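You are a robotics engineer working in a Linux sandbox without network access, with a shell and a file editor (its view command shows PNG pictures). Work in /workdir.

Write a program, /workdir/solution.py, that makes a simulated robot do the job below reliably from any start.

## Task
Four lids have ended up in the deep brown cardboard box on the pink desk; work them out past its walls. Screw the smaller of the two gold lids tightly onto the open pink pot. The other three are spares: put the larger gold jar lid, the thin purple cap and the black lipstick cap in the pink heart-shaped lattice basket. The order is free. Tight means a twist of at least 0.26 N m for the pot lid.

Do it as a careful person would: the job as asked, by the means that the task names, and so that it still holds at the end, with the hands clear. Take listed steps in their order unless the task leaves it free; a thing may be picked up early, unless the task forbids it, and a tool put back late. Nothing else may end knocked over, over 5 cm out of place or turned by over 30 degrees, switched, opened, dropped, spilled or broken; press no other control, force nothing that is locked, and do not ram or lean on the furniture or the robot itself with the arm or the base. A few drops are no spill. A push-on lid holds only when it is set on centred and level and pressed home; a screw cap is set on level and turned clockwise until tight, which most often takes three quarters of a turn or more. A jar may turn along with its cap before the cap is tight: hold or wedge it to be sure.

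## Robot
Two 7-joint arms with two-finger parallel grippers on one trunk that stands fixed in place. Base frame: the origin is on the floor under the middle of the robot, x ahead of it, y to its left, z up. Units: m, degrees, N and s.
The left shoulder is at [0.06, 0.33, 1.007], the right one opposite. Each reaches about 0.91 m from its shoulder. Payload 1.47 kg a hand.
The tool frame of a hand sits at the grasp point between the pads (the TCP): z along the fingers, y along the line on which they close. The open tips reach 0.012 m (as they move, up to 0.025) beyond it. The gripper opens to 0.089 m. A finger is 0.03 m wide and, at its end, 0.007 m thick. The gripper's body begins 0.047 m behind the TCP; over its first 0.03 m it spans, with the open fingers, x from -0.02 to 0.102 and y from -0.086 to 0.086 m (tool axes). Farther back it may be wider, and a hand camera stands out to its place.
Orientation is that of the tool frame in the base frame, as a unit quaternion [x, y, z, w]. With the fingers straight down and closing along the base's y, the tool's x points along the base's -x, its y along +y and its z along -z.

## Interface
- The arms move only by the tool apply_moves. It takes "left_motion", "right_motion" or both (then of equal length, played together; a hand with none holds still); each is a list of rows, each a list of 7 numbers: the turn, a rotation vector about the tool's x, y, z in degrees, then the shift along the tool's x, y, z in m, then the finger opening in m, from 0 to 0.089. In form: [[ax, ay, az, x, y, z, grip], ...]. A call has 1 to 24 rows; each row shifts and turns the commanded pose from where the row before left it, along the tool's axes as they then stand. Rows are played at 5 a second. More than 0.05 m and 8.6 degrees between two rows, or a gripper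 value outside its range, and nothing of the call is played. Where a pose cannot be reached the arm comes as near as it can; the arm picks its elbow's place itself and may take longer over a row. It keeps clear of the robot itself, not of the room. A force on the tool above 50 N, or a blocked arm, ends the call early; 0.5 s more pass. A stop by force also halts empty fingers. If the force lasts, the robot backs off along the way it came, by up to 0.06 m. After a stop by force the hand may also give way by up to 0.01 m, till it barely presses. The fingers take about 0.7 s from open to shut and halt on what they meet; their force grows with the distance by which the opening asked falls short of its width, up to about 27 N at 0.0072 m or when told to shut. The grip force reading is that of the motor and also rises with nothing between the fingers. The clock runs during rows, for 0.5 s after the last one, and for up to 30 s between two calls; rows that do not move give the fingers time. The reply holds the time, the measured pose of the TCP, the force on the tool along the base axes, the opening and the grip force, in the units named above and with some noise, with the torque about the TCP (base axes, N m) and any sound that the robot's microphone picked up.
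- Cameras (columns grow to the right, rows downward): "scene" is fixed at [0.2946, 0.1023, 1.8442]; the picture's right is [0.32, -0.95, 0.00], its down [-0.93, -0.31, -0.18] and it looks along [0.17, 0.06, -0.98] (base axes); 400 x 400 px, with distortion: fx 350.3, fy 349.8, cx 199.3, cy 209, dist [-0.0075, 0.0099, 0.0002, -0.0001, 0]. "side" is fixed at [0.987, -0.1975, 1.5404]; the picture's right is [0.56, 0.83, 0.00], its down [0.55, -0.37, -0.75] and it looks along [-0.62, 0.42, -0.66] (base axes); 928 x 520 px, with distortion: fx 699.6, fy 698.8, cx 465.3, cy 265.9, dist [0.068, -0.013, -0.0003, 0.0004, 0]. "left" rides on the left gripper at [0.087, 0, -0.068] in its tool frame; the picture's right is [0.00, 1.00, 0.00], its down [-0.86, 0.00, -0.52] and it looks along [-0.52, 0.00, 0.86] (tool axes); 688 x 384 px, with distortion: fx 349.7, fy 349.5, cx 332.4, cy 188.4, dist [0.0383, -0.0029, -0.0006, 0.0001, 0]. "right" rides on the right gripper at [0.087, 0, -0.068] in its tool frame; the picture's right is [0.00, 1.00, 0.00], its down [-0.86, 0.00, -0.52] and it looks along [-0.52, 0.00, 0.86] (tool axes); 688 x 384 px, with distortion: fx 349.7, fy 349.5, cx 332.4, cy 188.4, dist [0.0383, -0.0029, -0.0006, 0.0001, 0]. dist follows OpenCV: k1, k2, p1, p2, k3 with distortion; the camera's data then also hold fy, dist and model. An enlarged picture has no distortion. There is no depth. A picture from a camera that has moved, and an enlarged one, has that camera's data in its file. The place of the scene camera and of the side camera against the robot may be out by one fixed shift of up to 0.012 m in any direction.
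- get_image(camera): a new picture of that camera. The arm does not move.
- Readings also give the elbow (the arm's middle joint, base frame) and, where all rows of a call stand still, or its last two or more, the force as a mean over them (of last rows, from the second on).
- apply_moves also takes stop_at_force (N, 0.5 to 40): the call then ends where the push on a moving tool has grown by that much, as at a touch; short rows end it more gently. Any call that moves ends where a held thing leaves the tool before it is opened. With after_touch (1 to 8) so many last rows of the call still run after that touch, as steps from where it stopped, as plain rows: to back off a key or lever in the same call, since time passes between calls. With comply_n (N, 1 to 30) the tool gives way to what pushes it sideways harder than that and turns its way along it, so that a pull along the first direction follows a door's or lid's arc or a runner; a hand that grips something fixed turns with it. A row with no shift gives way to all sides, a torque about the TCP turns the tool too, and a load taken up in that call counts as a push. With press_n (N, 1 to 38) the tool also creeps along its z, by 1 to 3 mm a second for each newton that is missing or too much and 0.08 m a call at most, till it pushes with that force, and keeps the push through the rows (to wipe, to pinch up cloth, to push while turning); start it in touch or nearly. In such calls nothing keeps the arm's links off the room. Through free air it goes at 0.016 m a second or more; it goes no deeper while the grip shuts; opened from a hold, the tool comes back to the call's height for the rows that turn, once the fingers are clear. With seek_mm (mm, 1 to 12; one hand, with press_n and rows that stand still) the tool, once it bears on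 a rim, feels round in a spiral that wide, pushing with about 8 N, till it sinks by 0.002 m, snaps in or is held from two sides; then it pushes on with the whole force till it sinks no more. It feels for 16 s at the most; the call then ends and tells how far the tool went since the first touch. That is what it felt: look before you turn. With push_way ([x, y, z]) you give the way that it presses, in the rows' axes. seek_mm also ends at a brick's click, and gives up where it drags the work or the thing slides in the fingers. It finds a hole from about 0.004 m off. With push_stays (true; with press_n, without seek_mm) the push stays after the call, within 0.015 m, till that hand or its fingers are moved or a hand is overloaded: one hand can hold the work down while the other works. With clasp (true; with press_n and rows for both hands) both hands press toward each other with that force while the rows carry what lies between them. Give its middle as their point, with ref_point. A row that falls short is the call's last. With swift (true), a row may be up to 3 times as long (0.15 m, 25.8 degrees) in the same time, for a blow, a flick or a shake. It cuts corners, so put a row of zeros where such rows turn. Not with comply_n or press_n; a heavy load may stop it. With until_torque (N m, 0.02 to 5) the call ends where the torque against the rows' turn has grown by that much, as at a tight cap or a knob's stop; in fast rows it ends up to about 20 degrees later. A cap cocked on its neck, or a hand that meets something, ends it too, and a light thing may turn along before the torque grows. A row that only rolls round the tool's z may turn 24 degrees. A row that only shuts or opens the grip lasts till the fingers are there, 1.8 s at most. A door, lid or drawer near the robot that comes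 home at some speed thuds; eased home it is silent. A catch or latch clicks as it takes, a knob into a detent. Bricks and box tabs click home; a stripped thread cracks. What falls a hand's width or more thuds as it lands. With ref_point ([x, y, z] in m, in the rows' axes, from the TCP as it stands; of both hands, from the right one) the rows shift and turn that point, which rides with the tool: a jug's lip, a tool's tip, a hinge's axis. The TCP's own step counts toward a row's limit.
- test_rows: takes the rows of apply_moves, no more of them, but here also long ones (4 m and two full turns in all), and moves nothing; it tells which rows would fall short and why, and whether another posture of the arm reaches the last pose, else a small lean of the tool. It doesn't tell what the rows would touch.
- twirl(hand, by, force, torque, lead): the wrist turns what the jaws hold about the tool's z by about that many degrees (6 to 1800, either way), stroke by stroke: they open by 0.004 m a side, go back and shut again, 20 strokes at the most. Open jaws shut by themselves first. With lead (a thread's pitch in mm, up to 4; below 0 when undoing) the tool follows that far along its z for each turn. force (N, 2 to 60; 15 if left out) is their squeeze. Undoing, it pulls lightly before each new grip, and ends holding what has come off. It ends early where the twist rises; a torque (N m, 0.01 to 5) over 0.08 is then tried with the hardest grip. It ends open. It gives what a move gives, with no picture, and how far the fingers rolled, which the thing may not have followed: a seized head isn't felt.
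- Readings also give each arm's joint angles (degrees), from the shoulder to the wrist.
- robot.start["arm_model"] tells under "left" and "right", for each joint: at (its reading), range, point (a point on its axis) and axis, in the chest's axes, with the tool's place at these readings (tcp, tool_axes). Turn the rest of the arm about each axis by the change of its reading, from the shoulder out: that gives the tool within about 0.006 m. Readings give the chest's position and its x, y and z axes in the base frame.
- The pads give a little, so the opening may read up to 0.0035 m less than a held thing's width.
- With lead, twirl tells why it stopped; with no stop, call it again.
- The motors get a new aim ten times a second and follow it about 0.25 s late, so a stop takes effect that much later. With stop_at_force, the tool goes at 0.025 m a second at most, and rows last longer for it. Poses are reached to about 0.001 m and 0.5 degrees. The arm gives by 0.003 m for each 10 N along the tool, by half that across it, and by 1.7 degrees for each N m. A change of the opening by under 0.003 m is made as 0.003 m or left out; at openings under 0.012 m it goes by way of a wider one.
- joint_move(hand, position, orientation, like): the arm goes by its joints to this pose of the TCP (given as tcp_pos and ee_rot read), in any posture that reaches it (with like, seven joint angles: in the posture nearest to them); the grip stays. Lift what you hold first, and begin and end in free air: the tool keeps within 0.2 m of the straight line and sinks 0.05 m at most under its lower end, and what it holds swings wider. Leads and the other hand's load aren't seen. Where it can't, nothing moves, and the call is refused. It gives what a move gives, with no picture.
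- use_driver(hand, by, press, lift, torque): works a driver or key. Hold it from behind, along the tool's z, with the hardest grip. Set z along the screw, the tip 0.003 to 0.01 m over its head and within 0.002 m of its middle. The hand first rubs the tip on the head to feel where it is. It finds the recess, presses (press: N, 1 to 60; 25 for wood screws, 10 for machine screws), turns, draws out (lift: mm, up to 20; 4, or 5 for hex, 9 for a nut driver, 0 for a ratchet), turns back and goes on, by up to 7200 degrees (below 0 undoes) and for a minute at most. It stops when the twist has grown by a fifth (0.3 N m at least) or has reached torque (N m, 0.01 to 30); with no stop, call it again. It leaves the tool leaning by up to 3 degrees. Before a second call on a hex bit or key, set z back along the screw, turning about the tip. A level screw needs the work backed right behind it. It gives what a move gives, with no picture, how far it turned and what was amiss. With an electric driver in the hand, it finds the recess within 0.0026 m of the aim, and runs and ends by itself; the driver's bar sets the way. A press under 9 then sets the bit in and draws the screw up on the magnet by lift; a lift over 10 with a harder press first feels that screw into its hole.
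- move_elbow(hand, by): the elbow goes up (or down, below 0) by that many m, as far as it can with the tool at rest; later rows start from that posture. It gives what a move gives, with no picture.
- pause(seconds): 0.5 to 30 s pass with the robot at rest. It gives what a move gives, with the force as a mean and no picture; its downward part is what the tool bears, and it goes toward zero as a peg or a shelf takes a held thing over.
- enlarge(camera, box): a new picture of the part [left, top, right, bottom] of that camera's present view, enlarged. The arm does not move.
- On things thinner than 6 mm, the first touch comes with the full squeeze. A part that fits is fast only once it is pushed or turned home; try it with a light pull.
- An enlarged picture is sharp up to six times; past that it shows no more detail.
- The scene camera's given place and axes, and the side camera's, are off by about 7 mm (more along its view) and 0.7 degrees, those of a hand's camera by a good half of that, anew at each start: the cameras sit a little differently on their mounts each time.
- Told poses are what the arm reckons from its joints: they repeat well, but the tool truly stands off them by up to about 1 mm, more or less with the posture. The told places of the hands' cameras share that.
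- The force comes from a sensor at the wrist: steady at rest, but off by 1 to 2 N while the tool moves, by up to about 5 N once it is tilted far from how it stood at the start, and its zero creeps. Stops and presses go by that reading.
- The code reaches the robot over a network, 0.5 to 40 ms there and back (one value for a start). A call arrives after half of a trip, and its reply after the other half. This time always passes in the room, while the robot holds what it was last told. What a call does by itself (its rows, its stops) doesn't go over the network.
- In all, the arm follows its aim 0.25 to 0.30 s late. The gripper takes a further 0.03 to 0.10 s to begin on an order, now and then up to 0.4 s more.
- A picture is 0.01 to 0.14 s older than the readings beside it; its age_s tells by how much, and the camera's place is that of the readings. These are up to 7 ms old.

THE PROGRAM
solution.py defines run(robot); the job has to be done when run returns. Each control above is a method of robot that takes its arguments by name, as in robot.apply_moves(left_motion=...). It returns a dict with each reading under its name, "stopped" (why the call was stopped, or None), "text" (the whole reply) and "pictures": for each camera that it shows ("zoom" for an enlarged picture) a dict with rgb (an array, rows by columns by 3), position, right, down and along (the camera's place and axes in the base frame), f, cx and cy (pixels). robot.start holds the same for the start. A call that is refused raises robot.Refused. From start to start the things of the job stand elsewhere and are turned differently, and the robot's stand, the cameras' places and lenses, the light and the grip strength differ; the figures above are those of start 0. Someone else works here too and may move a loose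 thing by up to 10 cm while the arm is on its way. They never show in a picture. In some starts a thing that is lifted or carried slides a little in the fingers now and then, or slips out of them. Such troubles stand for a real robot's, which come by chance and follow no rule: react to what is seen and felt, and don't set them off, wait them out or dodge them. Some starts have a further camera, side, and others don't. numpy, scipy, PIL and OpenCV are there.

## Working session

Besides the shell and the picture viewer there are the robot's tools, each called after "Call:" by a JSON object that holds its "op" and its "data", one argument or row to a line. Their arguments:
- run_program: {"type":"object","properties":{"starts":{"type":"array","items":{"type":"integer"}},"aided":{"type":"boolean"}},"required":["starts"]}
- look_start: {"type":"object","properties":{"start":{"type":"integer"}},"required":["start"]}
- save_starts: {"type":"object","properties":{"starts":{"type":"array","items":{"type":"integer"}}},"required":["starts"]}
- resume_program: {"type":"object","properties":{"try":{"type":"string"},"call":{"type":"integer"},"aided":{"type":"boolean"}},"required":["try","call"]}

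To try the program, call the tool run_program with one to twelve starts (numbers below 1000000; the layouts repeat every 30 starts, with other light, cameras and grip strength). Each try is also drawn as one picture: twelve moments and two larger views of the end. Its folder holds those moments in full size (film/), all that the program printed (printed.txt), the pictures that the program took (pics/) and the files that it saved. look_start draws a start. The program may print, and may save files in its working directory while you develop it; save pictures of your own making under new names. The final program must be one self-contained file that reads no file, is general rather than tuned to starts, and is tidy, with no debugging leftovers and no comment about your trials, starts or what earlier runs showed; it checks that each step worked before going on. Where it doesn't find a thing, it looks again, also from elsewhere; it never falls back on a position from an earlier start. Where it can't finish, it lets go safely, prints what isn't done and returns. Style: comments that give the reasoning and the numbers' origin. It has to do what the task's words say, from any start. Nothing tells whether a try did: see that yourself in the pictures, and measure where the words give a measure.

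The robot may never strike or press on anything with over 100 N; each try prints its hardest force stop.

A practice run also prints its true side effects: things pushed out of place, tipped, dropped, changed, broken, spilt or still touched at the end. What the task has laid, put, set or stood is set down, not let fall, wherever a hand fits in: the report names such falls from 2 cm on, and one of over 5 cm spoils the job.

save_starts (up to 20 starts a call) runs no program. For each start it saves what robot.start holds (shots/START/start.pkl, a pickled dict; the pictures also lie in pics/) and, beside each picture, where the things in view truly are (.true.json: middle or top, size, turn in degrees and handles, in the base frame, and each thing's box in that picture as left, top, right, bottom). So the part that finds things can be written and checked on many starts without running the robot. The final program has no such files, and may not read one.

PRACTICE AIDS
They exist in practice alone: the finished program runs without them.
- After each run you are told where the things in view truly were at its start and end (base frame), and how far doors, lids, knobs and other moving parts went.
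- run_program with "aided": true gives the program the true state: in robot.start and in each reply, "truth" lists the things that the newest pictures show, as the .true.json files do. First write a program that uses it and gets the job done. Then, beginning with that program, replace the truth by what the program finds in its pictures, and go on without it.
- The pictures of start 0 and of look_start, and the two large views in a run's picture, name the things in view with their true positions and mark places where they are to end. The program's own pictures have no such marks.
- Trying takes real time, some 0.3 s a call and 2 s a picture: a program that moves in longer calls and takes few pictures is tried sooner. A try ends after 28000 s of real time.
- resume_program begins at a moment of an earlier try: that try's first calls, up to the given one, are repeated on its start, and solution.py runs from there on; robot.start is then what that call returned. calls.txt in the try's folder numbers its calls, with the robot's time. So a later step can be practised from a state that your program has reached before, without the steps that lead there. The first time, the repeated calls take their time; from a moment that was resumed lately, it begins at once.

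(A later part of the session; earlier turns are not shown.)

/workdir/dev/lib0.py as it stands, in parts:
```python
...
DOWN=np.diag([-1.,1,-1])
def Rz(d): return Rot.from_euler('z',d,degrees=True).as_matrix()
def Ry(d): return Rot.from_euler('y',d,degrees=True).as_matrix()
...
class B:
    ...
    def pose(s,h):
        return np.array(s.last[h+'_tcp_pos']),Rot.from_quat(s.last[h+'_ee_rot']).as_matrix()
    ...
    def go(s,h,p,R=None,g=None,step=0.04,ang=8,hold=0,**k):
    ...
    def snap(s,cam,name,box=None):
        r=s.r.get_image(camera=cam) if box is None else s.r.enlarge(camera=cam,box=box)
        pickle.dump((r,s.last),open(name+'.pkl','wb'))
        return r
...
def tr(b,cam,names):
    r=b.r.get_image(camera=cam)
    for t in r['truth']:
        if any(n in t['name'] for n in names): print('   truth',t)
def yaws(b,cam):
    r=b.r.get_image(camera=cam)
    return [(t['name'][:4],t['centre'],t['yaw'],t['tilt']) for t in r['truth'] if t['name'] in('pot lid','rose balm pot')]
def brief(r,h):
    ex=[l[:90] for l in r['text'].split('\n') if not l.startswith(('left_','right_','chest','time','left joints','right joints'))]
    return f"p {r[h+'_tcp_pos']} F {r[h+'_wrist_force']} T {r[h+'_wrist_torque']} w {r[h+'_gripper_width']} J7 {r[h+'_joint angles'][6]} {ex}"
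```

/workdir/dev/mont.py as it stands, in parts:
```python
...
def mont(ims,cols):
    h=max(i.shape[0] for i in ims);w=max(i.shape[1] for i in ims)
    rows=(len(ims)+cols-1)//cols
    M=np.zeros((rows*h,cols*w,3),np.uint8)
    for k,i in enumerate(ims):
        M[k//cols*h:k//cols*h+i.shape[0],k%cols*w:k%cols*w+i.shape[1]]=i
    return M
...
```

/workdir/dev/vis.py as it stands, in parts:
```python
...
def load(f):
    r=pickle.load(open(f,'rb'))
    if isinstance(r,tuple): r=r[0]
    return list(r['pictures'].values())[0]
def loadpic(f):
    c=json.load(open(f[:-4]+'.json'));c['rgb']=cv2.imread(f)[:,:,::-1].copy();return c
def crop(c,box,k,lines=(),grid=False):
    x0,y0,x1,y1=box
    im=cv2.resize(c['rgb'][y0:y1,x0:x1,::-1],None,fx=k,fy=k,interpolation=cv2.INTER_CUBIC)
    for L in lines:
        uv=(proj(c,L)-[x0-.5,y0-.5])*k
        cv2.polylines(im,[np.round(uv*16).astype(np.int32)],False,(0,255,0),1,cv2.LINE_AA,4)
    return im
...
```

```bash
cd /workdir; cut -c1-260 runs/011_start0/printed.txt | sed -n 4,14p; tail -5 runs/011_start0/calls.txt;  python3 - <<'E'
import sys;sys.path.insert(0,'dev')
from vis import *;from mont import mont
import glob
ims=[loadpic(f)['rgb'][:,:,::-1] for f in sorted(glob.glob('runs/011_start0/pics/*.png'))[-5:]]
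ims=[cv2.resize(i,(688,384)) for i in ims]+[cv2.resize(cv2.imread(sorted(glob.glob('runs/011_start0/film/*'))[-1]),(384,384))]
cv2.imwrite('dev/m.png',mont(ims,2))
E
```

```text
left go [0.595 0.07  0.95 ] err [ 1.1 -0.6  0.3] 0.3 stop None F [0.2, 0.0, 0.6] T [-0.02, 0.02, 0.01] w 0.0 21.2 J [45.5, 27.4, -25.3, 85.8, 12.3, 69.6, -116.6] t 32.7 []
left go [0.592 0.065 0.83 ] err [0.  0.5 0.2] 0.4 stop None F [0.2, 0.0, 0.4] T [0.0, 0.01, 0.0] w 0.0 21.4 J [46.1, 34.5, -23.7, 95.7, 16.3, 53.1, -118.9] t 34.1 []
left go [0.592 0.065 0.81 ] err [-0.7  0.6  7.7] 0.3 stop stopped in row 1 (left hand): the force on the tool changed by as much as was asked; the commanded pose now lies on the row's line, as far along as the tool got F [-0.3, 0.1, 1.1] T [-0.03, 0.03, 0.0] w
left go [0.5913 0.0656 0.8177] err [ 0.6  0.  -0.3] 0.5 stop None F [-1.8, 0.8, 5.1] T [0.04, 0.01, 0.01] w 0.0 21.6 J [45.3, 35.7, -22.9, 95.7, 17.0, 52.1, -118.9] t 36.8 []
left go [0.6069 0.0156 0.8174] err [-0.5 -0.5  0.2] 0.3 stop None F [-2.3, 3.4, 9.5] T [0.13, 0.04, 0.04] w 0.0 21.0 J [45.4, 42.4, -20.7, 83.9, 16.5, 57.0, -114.5] t 39.6 []
left go [0.6064 0.0151 0.9376] err [-0.5 -0.1 -1.1] 0.1 stop None F [-0.2, -0.2, 0.0] T [0.02, -0.03, 0.0] w 0.0 21.4 J [44.4, 35.0, -20.7, 75.6, 12.4, 71.6, -111.9] t 40.9 []
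left go [0.6  0.02 0.95] err [ 0.   0.1 -0.1] 0.3 stop None F [0.0, 0.1, -0.2] T [0.0, -0.01, -0.01] w 0.0888 0.0 J [54.7, 36.1, -36.1, 76.2, 21.0, 74.4, -41.5] t 43.4 []
left go [0.58 0.02 0.92] err [0.1 0.1 0.5] 0.3 stop None F [-0.2, -0.4, 0.1] T [0.05, -0.01, 0.04] w 0.0888 0.0 J [93.3, 29.4, -62.6, 117.8, 16.0, 22.3, 26.3] t 46.2 []
[0.608, 0.034, 0.786]
left go [0.6128 0.034  0.9002] err [-0.7 -0.5 -0.7] 0.3 stop None F [-0.1, -0.8, 0.0] T [0.08, 0.0, 0.05] w 0.0888 0.1 J [82.5, 32.4, -54.5, 114.5, 19.4, 19.4, 21.8] t 47.1 []
left go [0.6128 0.034  0.8002] err [ 0.   0.6 -0.3] 0.2 stop None F [0.0, -0.4, 0.0] T [0.05, 0.01, 0.04] w 0.0888 0.1 J [70.6, 41.0, -39.5, 114.9, 25.6, 7.5, 19.5] t 52.0 []
39 63.6 s apply_moves
40 63.6 s get_image
41 65.2 s apply_moves
42 65.2 s get_image
43 65.2 s get_image
```

View /workdir/dev/m.png

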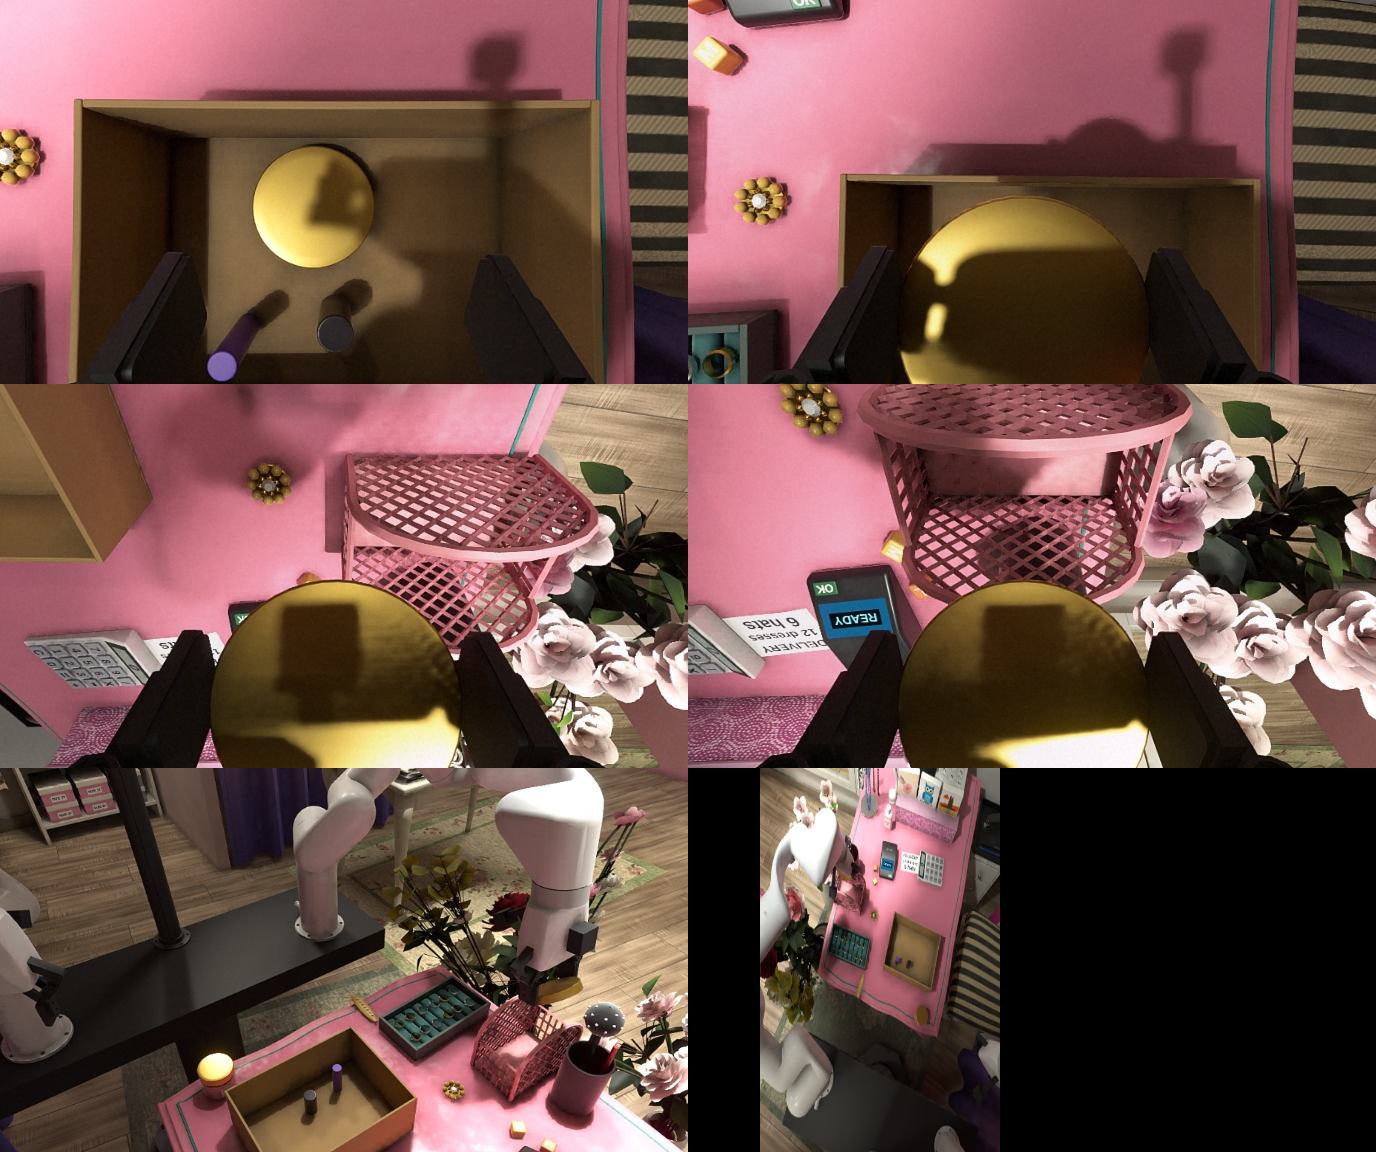

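```bash
cd /workdir; cat dev/lib0.py > solution.py; cat >> solution.py <<'E'
def run(robot):
    b=B(robot);h='left';b.grip[h]=0.
    R=DOWN
    b.go(h,[.652,.387,.95],R,hold=2);tr(b,h,['jar lid'])
    b.go(h,[.652,.387,.87],R,stop_at_force=2);tr(b,h,['jar lid','basket'])
    b.go(h,[.654,.387,.80],R,stop_at_force=2);tr(b,h,['jar lid','basket'])
    b.snap('side','side')
    p=b.pose(h)[0]
    b.go(h,p,R,.089,hold=4);tr(b,h,['jar lid','basket'])
    b.go(h,p+[0,0,.14],R,stop_at_force=3);tr(b,h,['jar lid','basket'])
    b.go(h,[.663,.387,.93],R,0.,hold=2)
    b.go(h,[.663,.387,.80],R,stop_at_force=2);tr(b,h,['jar lid','basket'])
    b.go(h,[.663,.387,.96],R)
E
```

```text
(no output)
```

Call:
{"op": "resume_program", "data": {
  "try": "011_start0",
  "call": 41,
  "aided": true
}}

```text
start 0: the program ran to its end; ended at 89 s after 15 calls; force stops 0; side effects: none; picture: runs/012_start0/film.png
truly, at the start (base frame, m): rose balm pot middle [0.397, -0.086, 0.797], turned 96.0 degrees; jar lid middle [0.595, 0.07, 0.786], turned -90.0 degrees; lattice basket top [0.663, 0.387, 0.779], turned -90.0 degrees; lipstick cap middle [0.535, 0.02, 0.8], turned -90.0 degrees; marker cap middle [0.525, 0.08, 0.808], turned -90.0 degrees; gold hair clip middle [0.395, 0.232, 0.78], turned -2.0 degrees; finger ring middle [0.479, 0.251, 0.798], turned -79.0 degrees; finger ring middle [0.477, 0.282, 0.798], turned -84.0 degrees; finger ring middle [0.477, 0.313, 0.798], turned -93.0 degrees; finger ring middle [0.522, 0.257, 0.798], turned -82.0 degrees; finger ring middle [0.518, 0.284, 0.798], turned -81.0 degrees; finger ring middle [0.477, 0.344, 0.798], turned -94.0 degrees; finger ring middle [0.519, 0.314, 0.798], turned -80.0 degrees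; finger ring middle [0.475, 0.371, 0.798], turned -78.0 degrees; ring tray middle [0.496, 0.329, 0.791], turned -87.0 degrees; finger ring middle [0.514, 0.347, 0.798], turned -79.0 degrees
truly, at the end (base frame, m): rose balm pot middle [0.397, -0.086, 0.797], turned 96.0 degrees; jar lid middle [0.663, 0.387, 0.786], turned 86.0 degrees; lattice basket top [0.663, 0.387, 0.779], turned -90.0 degrees; lipstick cap middle [0.535, 0.02, 0.8], turned -90.0 degrees; marker cap middle [0.525, 0.08, 0.808], turned -90.0 degrees; pompom pen middle [0.751, 0.417, 0.877], turned -90.0 degrees; lattice basket middle [0.663, 0.387, 0.836], turned -90.0 degrees; pencil middle [0.785, 0.41, 0.854], turned -90.0 degrees; pen pot middle [0.763, 0.402, 0.83], turned -90.0 degrees; finger ring middle [0.513, 0.404, 0.798], turned -86.0 degrees; finger ring middle [0.512, 0.372, 0.798], turned -92.0 degrees; finger ring middle [0.514, 0.347, 0.798], turned -79.0 degrees; size marker middle [0.756, 0.276, 0.784], turned -40.0 degrees; finger ring middle [0.519, 0.314, 0.798], turned -80.0 degrees; flower brooch middle [0.642, 0.245, 0.78], turned -90.0 degrees; finger ring middle [0.518, 0.284, 0.798], turned -81.0 degrees
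truly, parts that move: card terminal ok key slides from 0 (shut) to 3 (open) mm: -0 at the start, -0 to -0 on the way, -0 at the end; calculator seven key slides from 0 (shut) to 3 (open) mm: -0 at the start, -0 to -0 on the way, -0 at the end; calculator four key slides from 0 (shut) to 3 (open) mm: -0 at the start, -0 to -0 on the way, -0 at the end; calculator one key slides from 0 (shut) to 3 (open) mm: -0 at the start, -0 to -0 on the way, -0 at the end; calculator clear key slides from 0 (shut) to 3 (open) mm: -0 at the start, -0 to -0 on the way, -0 at the end; calculator eight key slides from 0 (shut) to 3 (open) mm: -0 at the start, -0 to -0 on the way, -0 at the end
 {'name': 'lattice basket', 'top': [0.663, 0.387, 0.779], 'size': [0.136, 0.08], 'yaw': -90.0}
   truth {'name': 'lattice basket', 'centre': [0.663, 0.387, 0.836], 'size': [0.154, 0.094, 0.122], 'yaw': -90.0, 'tilt': 0, 'foot_top_z': [0.775, 0.897]}
left go [0.6533 0.3874 0.8255] err [-0.1  0.   0. ] 0.2 stop None F [0.0, 0.0, 0.1] T [0.01, -0.01, -0.01] w 0.0888 0.1 J [-52.7, 56.2, 65.9, 91.8, -54.2, 69.1, -155.3] t 74.7 []
   truth {'name': 'jar lid', 'centre': [0.663, 0.388, 0.786], 'size': [0.082, 0.082, 0.014], 'yaw': 86.0, 'tilt': 0, 'foot_top_z': [0.779, 0.793]}
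   truth {'name': 'lattice basket', 'top': [0.663, 0.387, 0.779], 'size': [0.136, 0.08], 'yaw': -90.0}
   truth {'name': 'lattice basket', 'centre': [0.663, 0.387, 0.836], 'size': [0.154, 0.094, 0.122], 'yaw': -90.0, 'tilt': 0, 'foot_top_z': [0.775, 0.897]}
left go [0.6533 0.3874 0.9655] err [-0.4 -0.4 -0.1] 0.3 stop None F [-0.3, 0.1, -0.1] T [-0.02, -0.04, 0.0] w 0.0888 0.0 J [-52.6, 47.3, 73.3, 81.5, -45.0, 83.8, -160.4] t 80.8 []
   truth {'name': 'jar lid', 'centre': [0.663, 0.388, 0.786], 'size': [0.082, 0.082, 0.014], 'yaw': 86.0, 'tilt': 0, 'foot_top_z': [0.779, 0.793]}
   truth {'name': 'lattice basket', 'top': [0.663, 0.387, 0.779], 'size': [0.136, 0.08], 'yaw': -90.0}
   truth {'name': 'lattice basket', 'centre': [0.663, 0.387, 0.836], 'size': [0.154, 0.094, 0.122], 'yaw': -90.0, 'tilt': 0, 'foot_top_z': [0.775, 0.897]}
left go [0.663 0.387 0.93 ] err [ 0.3  0.2 -0.4] 0.4 stop None F [0.0, 0.0, -0.1] T [0.0, 0.01, 0.0] w 0.0 21.9 J [-50.6, 49.9, 70.2, 82.2, -47.1, 80.3, -159.2] t 82.0 []
left go [0.663 0.387 0.8  ] err [-0.3  0.3 25.2] 0.4 stop stopped in row 4 (left hand): the force on the tool changed by as much as was asked; the commanded pose now lies on the row's line, as far along as the tool got F [-0.4, -0.3, 0.5] T [0.01, -0.06, -0.02] w 0.0 21.4 J [-50.6, 56.6, 64.6, 89.3, -53.9, 69.3, -155.4] t 87.1 []
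   truth {'name': 'jar lid', 'centre': [0.663, 0.387, 0.786], 'size': [0.082, 0.082, 0.014], 'yaw': 86.0, 'tilt': 0, 'foot_top_z': [0.779, 0.793]}
   truth {'name': 'lattice basket', 'top': [0.663, 0.387, 0.779], 'size': [0.136, 0.08], 'yaw': -90.0}
   truth {'name': 'lattice basket', 'centre': [0.663, 0.387, 0.836], 'size': [0.154, 0.094, 0.122], 'yaw': -90.0, 'tilt': 0, 'foot_top_z': [0.775, 0.897]}
left go [0.663 0.387 0.96 ] err [ 0.2 -0.5  0.6] 0.4 stop None F [0.1, 0.1, -0.1] T [0.0, 0.02, -0.01] w 0.0 22.1 J [-50.0, 48.6, 71.6, 78.6, -45.3, 84.1, -161.0] t 88.6 []
```

```bash
cd /workdir; grep -v "'top'" runs/012_start0/printed.txt | sed 's/the force on the tool changed.*got//' | cut -c1-200 | head -12
```

```text
left go [0.652 0.387 0.95 ] err [-0.3 -0.3  0.1] 0.3 stop None F [-0.2, -0.3, 0.0] T [0.04, -0.03, 0.0] w 0.0807 24.4 J [-53.4, 48.4, 73.5, 83.5, -46.2, 82.2, -159.5] t 66.6 []
   truth {'name': 'jar lid', 'centre': [0.665, 0.387, 0.943], 'size': [0.082, 0.082, 0.014], 'yaw': 83.0, 'tilt': 32, 'foot_top_z': [0.912, 0.973]}
left go [0.652 0.387 0.87 ] err [ 0.9 -0.1  0.1] 0.3 stop None F [0.2, 0.2, 0.0] T [-0.02, 0.03, 0.01] w 0.0807 24.1 J [-53.7, 53.5, 69.5, 89.9, -51.6, 73.7, -156.5] t 70.3 []
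   truth {'name': 'jar lid', 'centre': [0.666, 0.387, 0.862], 'size': [0.082, 0.082, 0.014], 'yaw': 83.0, 'tilt': 32, 'foot_top_z': [0.832, 0.893]}
   truth {'name': 'lattice basket', 'centre': [0.663, 0.387, 0.836], 'size': [0.154, 0.094, 0.122], 'yaw': -90.0, 'tilt': 0, 'foot_top_z': [0.775, 0.897]}
left go [0.654 0.387 0.8  ] err [-0.7  0.4 25.5] 0.4 stop stopped in row 2 (left hand):  F [-0.3, 0.2, 1.2] T [-0.01, -0.08, 0.01] w 0.0807 24.6 J [-52.6, 56.2, 65.8, 91.8, -54.2, 69.0, -154.8] t 73.1
   truth {'name': 'jar lid', 'centre': [0.667, 0.387, 0.818], 'size': [0.082, 0.082, 0.014], 'yaw': 84.0, 'tilt': 32, 'foot_top_z': [0.787, 0.849]}
   truth {'name': 'lattice basket', 'centre': [0.663, 0.387, 0.836], 'size': [0.154, 0.094, 0.122], 'yaw': -90.0, 'tilt': 0, 'foot_top_z': [0.775, 0.897]}
left go [0.6533 0.3874 0.8255] err [-0.1  0.   0. ] 0.2 stop None F [0.0, 0.0, 0.1] T [0.01, -0.01, -0.01] w 0.0888 0.1 J [-52.7, 56.2, 65.9, 91.8, -54.2, 69.1, -155.3] t 74.7 []
   truth {'name': 'jar lid', 'centre': [0.663, 0.388, 0.786], 'size': [0.082, 0.082, 0.014], 'yaw': 86.0, 'tilt': 0, 'foot_top_z': [0.779, 0.793]}
   truth {'name': 'lattice basket', 'centre': [0.663, 0.387, 0.836], 'size': [0.154, 0.094, 0.122], 'yaw': -90.0, 'tilt': 0, 'foot_top_z': [0.775, 0.897]}
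left go [0.6533 0.3874 0.9655] err [-0.4 -0.4 -0.1] 0.3 stop None F [-0.3, 0.1, -0.1] T [-0.02, -0.04, 0.0] w 0.0888 0.0 J [-52.6, 47.3, 73.3, 81.5, -45.0, 83.8, -160.4] t 80.8 []
```

```bash
cd /workdir
cat dev/lib0.py > solution.py; cat >> solution.py <<'E'
def run(robot):
    b=B(robot);h='right';b.grip[h]=0.
    p,R=b.pose(h)
    az,beta=105,28
    foot=np.array([p[0],p[1],.775]);up=p[2]-.775
    T=Rz(az)@Ry(-beta)@Rz(-az)
    ax=T@[0,0,1];out=T@Rz(az)@[1,0,0]
    base=foot+[0,0,.04]
    RL=np.c_[ax,np.cross(-out,ax),-out];pL=base+.012*ax+.010*out
    b.go('left',[.4,.25,1.0],None,.08)
    b.go('left',pL+.10*out+[0,0,.05],RL)
    b.go(h,p+[0,0,.02],R)
    b.go(h,base+up*ax,T@R,hold=2);print(yaws(b,h))
    b.go('left',pL+.05*out,RL,hold=2);b.snap('left','l0')
    b.go('left',pL,RL,stop_at_force=4,hold=2);b.snap('left','l1');print(brief(b.last,h))
    b.go('left',pL,RL,0.,hold=3);print(brief(b.last,h));b.snap('side','side')
    for i in range(9):
        r=robot.apply_moves(right_motion=[[0,0,2,0,0,0,0]]*2+[[0]*7]*2)
        print(np.round(np.array(r['right_wrist_torque'])@ax,3),np.round(np.array(r['left_wrist_torque'])@ax,3),brief(r,h),r['left_gripper_width'],yaws(b,h) if i%2 else '')
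        if np.array(r['right_wrist_torque'])@ax>.42: break
E
```

```text
(no output)
```

Call:
{"op": "resume_program", "data": {
  "try": "009_start0",
  "call": 22,
  "aided": true
}}

```text
start 0: the program ran to its end; ended at 50 s after 17 calls; force stops 0; side effects: rose balm was pushed out of place; rose balm is still touched; rose balm/cap is still touched; picture: runs/013_start0/film.png
truly, at the start (base frame, m): rose balm pot middle [0.397, -0.086, 0.797], turned 96.0 degrees; jar lid middle [0.595, 0.07, 0.786], turned -90.0 degrees; lattice basket top [0.663, 0.387, 0.779], turned -90.0 degrees; lipstick cap middle [0.535, 0.02, 0.8], turned -90.0 degrees; marker cap middle [0.525, 0.08, 0.808], turned -90.0 degrees; gold hair clip middle [0.395, 0.232, 0.78], turned -2.0 degrees; finger ring middle [0.479, 0.251, 0.798], turned -79.0 degrees; finger ring middle [0.477, 0.282, 0.798], turned -84.0 degrees; finger ring middle [0.477, 0.313, 0.798], turned -93.0 degrees; finger ring middle [0.522, 0.257, 0.798], turned -82.0 degrees; finger ring middle [0.518, 0.284, 0.798], turned -81.0 degrees; finger ring middle [0.477, 0.344, 0.798], turned -94.0 degrees; finger ring middle [0.519, 0.314, 0.798], turned -80.0 degrees; finger ring middle [0.475, 0.371, 0.798], turned -78.0 degrees; ring tray middle [0.496, 0.329, 0.791], turned -87.0 degrees; finger ring middle [0.514, 0.347, 0.798], turned -79.0 degrees
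truly, at the end (base frame, m): rose balm pot middle [0.401, -0.094, 0.835], turned 90.0 degrees; jar lid middle [0.595, 0.07, 0.786], turned -90.0 degrees; lattice basket top [0.663, 0.387, 0.779], turned -90.0 degrees; lipstick cap middle [0.535, 0.02, 0.8], turned -90.0 degrees; marker cap middle [0.525, 0.08, 0.808], turned -90.0 degrees; pot lid middle [0.404, -0.103, 0.852], turned 36.0 degrees; open mailing box middle [0.57, 0.02, 0.82], turned -90.0 degrees; gold hair clip middle [0.395, 0.232, 0.78], turned -2.0 degrees; finger ring middle [0.479, 0.251, 0.798], turned -79.0 degrees; finger ring middle [0.522, 0.257, 0.798], turned -82.0 degrees; finger ring middle [0.477, 0.282, 0.798], turned -84.0 degrees; finger ring middle [0.518, 0.284, 0.798], turned -81.0 degrees; finger ring middle [0.477, 0.313, 0.798], turned -93.0 degrees; flower brooch middle [0.642, 0.245, 0.78], turned -90.0 degrees; finger ring middle [0.519, 0.314, 0.798], turned -80.0 degrees; ring tray middle [0.496, 0.329, 0.791], turned -87.0 degrees
left go [0.4  0.25 1.  ] err [ 0.4 -0.1  0. ] 0.2 stop None F [-0.1, 0.1, -0.5] T [-0.01, -0.02, 0.0] w 0.08 0.1 J [52.2, -29.7, -32.7, 134.6, -16.4, 72.0, -151.7] t 32.0 []
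left go [0.3749 0.0043 0.9272] err [ 0.3  0.1 -0.5] 0.6 stop None F [-1.2, -0.4, -0.8] T [0.02, -0.07, 0.11] w 0.08 0.0 J [80.3, -17.5, -42.9, 151.7, 112.4, 26.4, -144.4] t 35.6 []
right go [ 0.3986 -0.0841  0.8505] err [-0.2 -0.2 -0.5] 0.1 stop None F [0.0, 0.2, -1.3] T [-0.02, 0.01, 0.0] w 0.0605 24.2 J [62.2, 0.5, -26.2, 137.7, 0.4, 41.6, 137.3] t 36.3 []
right go [ 0.4053 -0.1093  0.864 ] err [0.4 0.4 0.7] 0.1 stop None F [0.1, 0.0, -1.3] T [-0.03, 0.01, 0.01] w 0.0605 25.3 J [56.5, -3.6, -35.0, 141.7, 38.5, 44.5, 94.5] t 38.1 []
[('rose', [0.402, -0.094, 0.835], 91.0, 28), ('pot ', [0.404, -0.103, 0.852], 51.0, 28)]
left go [ 0.3863 -0.0384  0.8538] err [-0.2 -0.2  0.5] 0.2 stop None F [-0.9, -0.2, -0.5] T [0.02, -0.05, 0.06] w 0.08 0.0 J [81.2, 7.7, -42.5, 145.8, 127.2, 44.6, -150.6] t 39.6 []
left go [ 0.3978 -0.081   0.8303] err [-0.3 -0.4  0.1] 0.4 stop None F [-1.3, -0.4, -0.6] T [0.03, -0.08, 0.13] w 0.08 0.0 J [83.4, 19.7, -41.2, 138.9, 133.6, 49.6, -148.5] t 42.6 []
p [0.4056, -0.1088, 0.8647] F [0.0, 0.1, -1.1] T [-0.06, -0.01, 0.0] w 0.0605 J7 94.5 []
left go [ 0.3978 -0.081   0.8303] err [0.1 0.  0.2] 0.4 stop None F [-1.0, -0.3, -0.4] T [0.04, -0.06, 0.11] w 0.0584 27.4 J [83.7, 19.4, -41.2, 138.8, 134.0, 48.5, -148.3] t 44.5 []
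p [0.4055, -0.1088, 0.8647] F [-0.2, -0.1, -1.1] T [-0.03, -0.01, -0.01] w 0.0605 J7 94.5 []
0.233 -0.099 p [0.4056, -0.1084, 0.8644] F [-1.5, -0.5, -0.3] T [-0.01, -0.01, 0.26] w 0.0605 J7 98.1 [] 0.0584 
0.309 -0.232 p [0.4058, -0.1088, 0.8646] F [-1.9, -0.1, -0.9] T [0.06, -0.1, 0.29] w 0.0605 J7 102.1 [] 0.0584 [('rose', [0.401, -0.094, 0.835], 90.0, 28), ('pot ', [0.404, -0.103, 0.852], 44.0, 28)]
0.373 -0.275 p [0.4056, -0.1086, 0.8645] F [-2.0, -0.4, -0.8] T [0.01, -0.08, 0.38] w 0.0605 J7 106.1 [] 0.0584 
0.44 -0.315 p [0.4056, -0.1086, 0.8645] F [-1.9, -0.8, -1.5] T [-0.03, -0.14, 0.43] w 0.0605 J7 109.8 [] 0.0584 [('rose', [0.401, -0.094, 0.835], 90.0, 28), ('pot ', [0.404, -0.103, 0.852], 36.0, 28)]
```

```bash
cd /workdir; cut -c1-260 runs/013_start0/printed.txt | head -7; python3 - <<'E'
import sys;sys.path.insert(0,'dev')
from vis import *;from mont import mont
import glob
ims=[load(f'runs/013_start0/{n}.pkl')['rgb'][:,:,::-1] for n in('l0','l1')]
c=load('runs/013_start0/side.pkl');ims.append(crop(c,(100,220,460,460),1.9))
c=loadpic(sorted(glob.glob('runs/013_start0/pics/*right.png'))[-1]);ims.append(c['rgb'][:,:,::-1])
cv2.imwrite('dev/m.png',mont(ims,2))
E
```

```text
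left go [0.4  0.25 1.  ] err [ 0.4 -0.1  0. ] 0.2 stop None F [-0.1, 0.1, -0.5] T [-0.01, -0.02, 0.0] w 0.08 0.1 J [52.2, -29.7, -32.7, 134.6, -16.4, 72.0, -151.7] t 32.0 []
left go [0.3749 0.0043 0.9272] err [ 0.3  0.1 -0.5] 0.6 stop None F [-1.2, -0.4, -0.8] T [0.02, -0.07, 0.11] w 0.08 0.0 J [80.3, -17.5, -42.9, 151.7, 112.4, 26.4, -144.4] t 35.6 []
right go [ 0.3986 -0.0841  0.8505] err [-0.2 -0.2 -0.5] 0.1 stop None F [0.0, 0.2, -1.3] T [-0.02, 0.01, 0.0] w 0.0605 24.2 J [62.2, 0.5, -26.2, 137.7, 0.4, 41.6, 137.3] t 36.3 []
right go [ 0.4053 -0.1093  0.864 ] err [0.4 0.4 0.7] 0.1 stop None F [0.1, 0.0, -1.3] T [-0.03, 0.01, 0.01] w 0.0605 25.3 J [56.5, -3.6, -35.0, 141.7, 38.5, 44.5, 94.5] t 38.1 []
[('rose', [0.402, -0.094, 0.835], 91.0, 28), ('pot ', [0.404, -0.103, 0.852], 51.0, 28)]
left go [ 0.3863 -0.0384  0.8538] err [-0.2 -0.2  0.5] 0.2 stop None F [-0.9, -0.2, -0.5] T [0.02, -0.05, 0.06] w 0.08 0.0 J [81.2, 7.7, -42.5, 145.8, 127.2, 44.6, -150.6] t 39.6 []
left go [ 0.3978 -0.081   0.8303] err [-0.3 -0.4  0.1] 0.4 stop None F [-1.3, -0.4, -0.6] T [0.03, -0.08, 0.13] w 0.08 0.0 J [83.4, 19.7, -41.2, 138.9, 133.6, 49.6, -148.5] t 42.6 []
```

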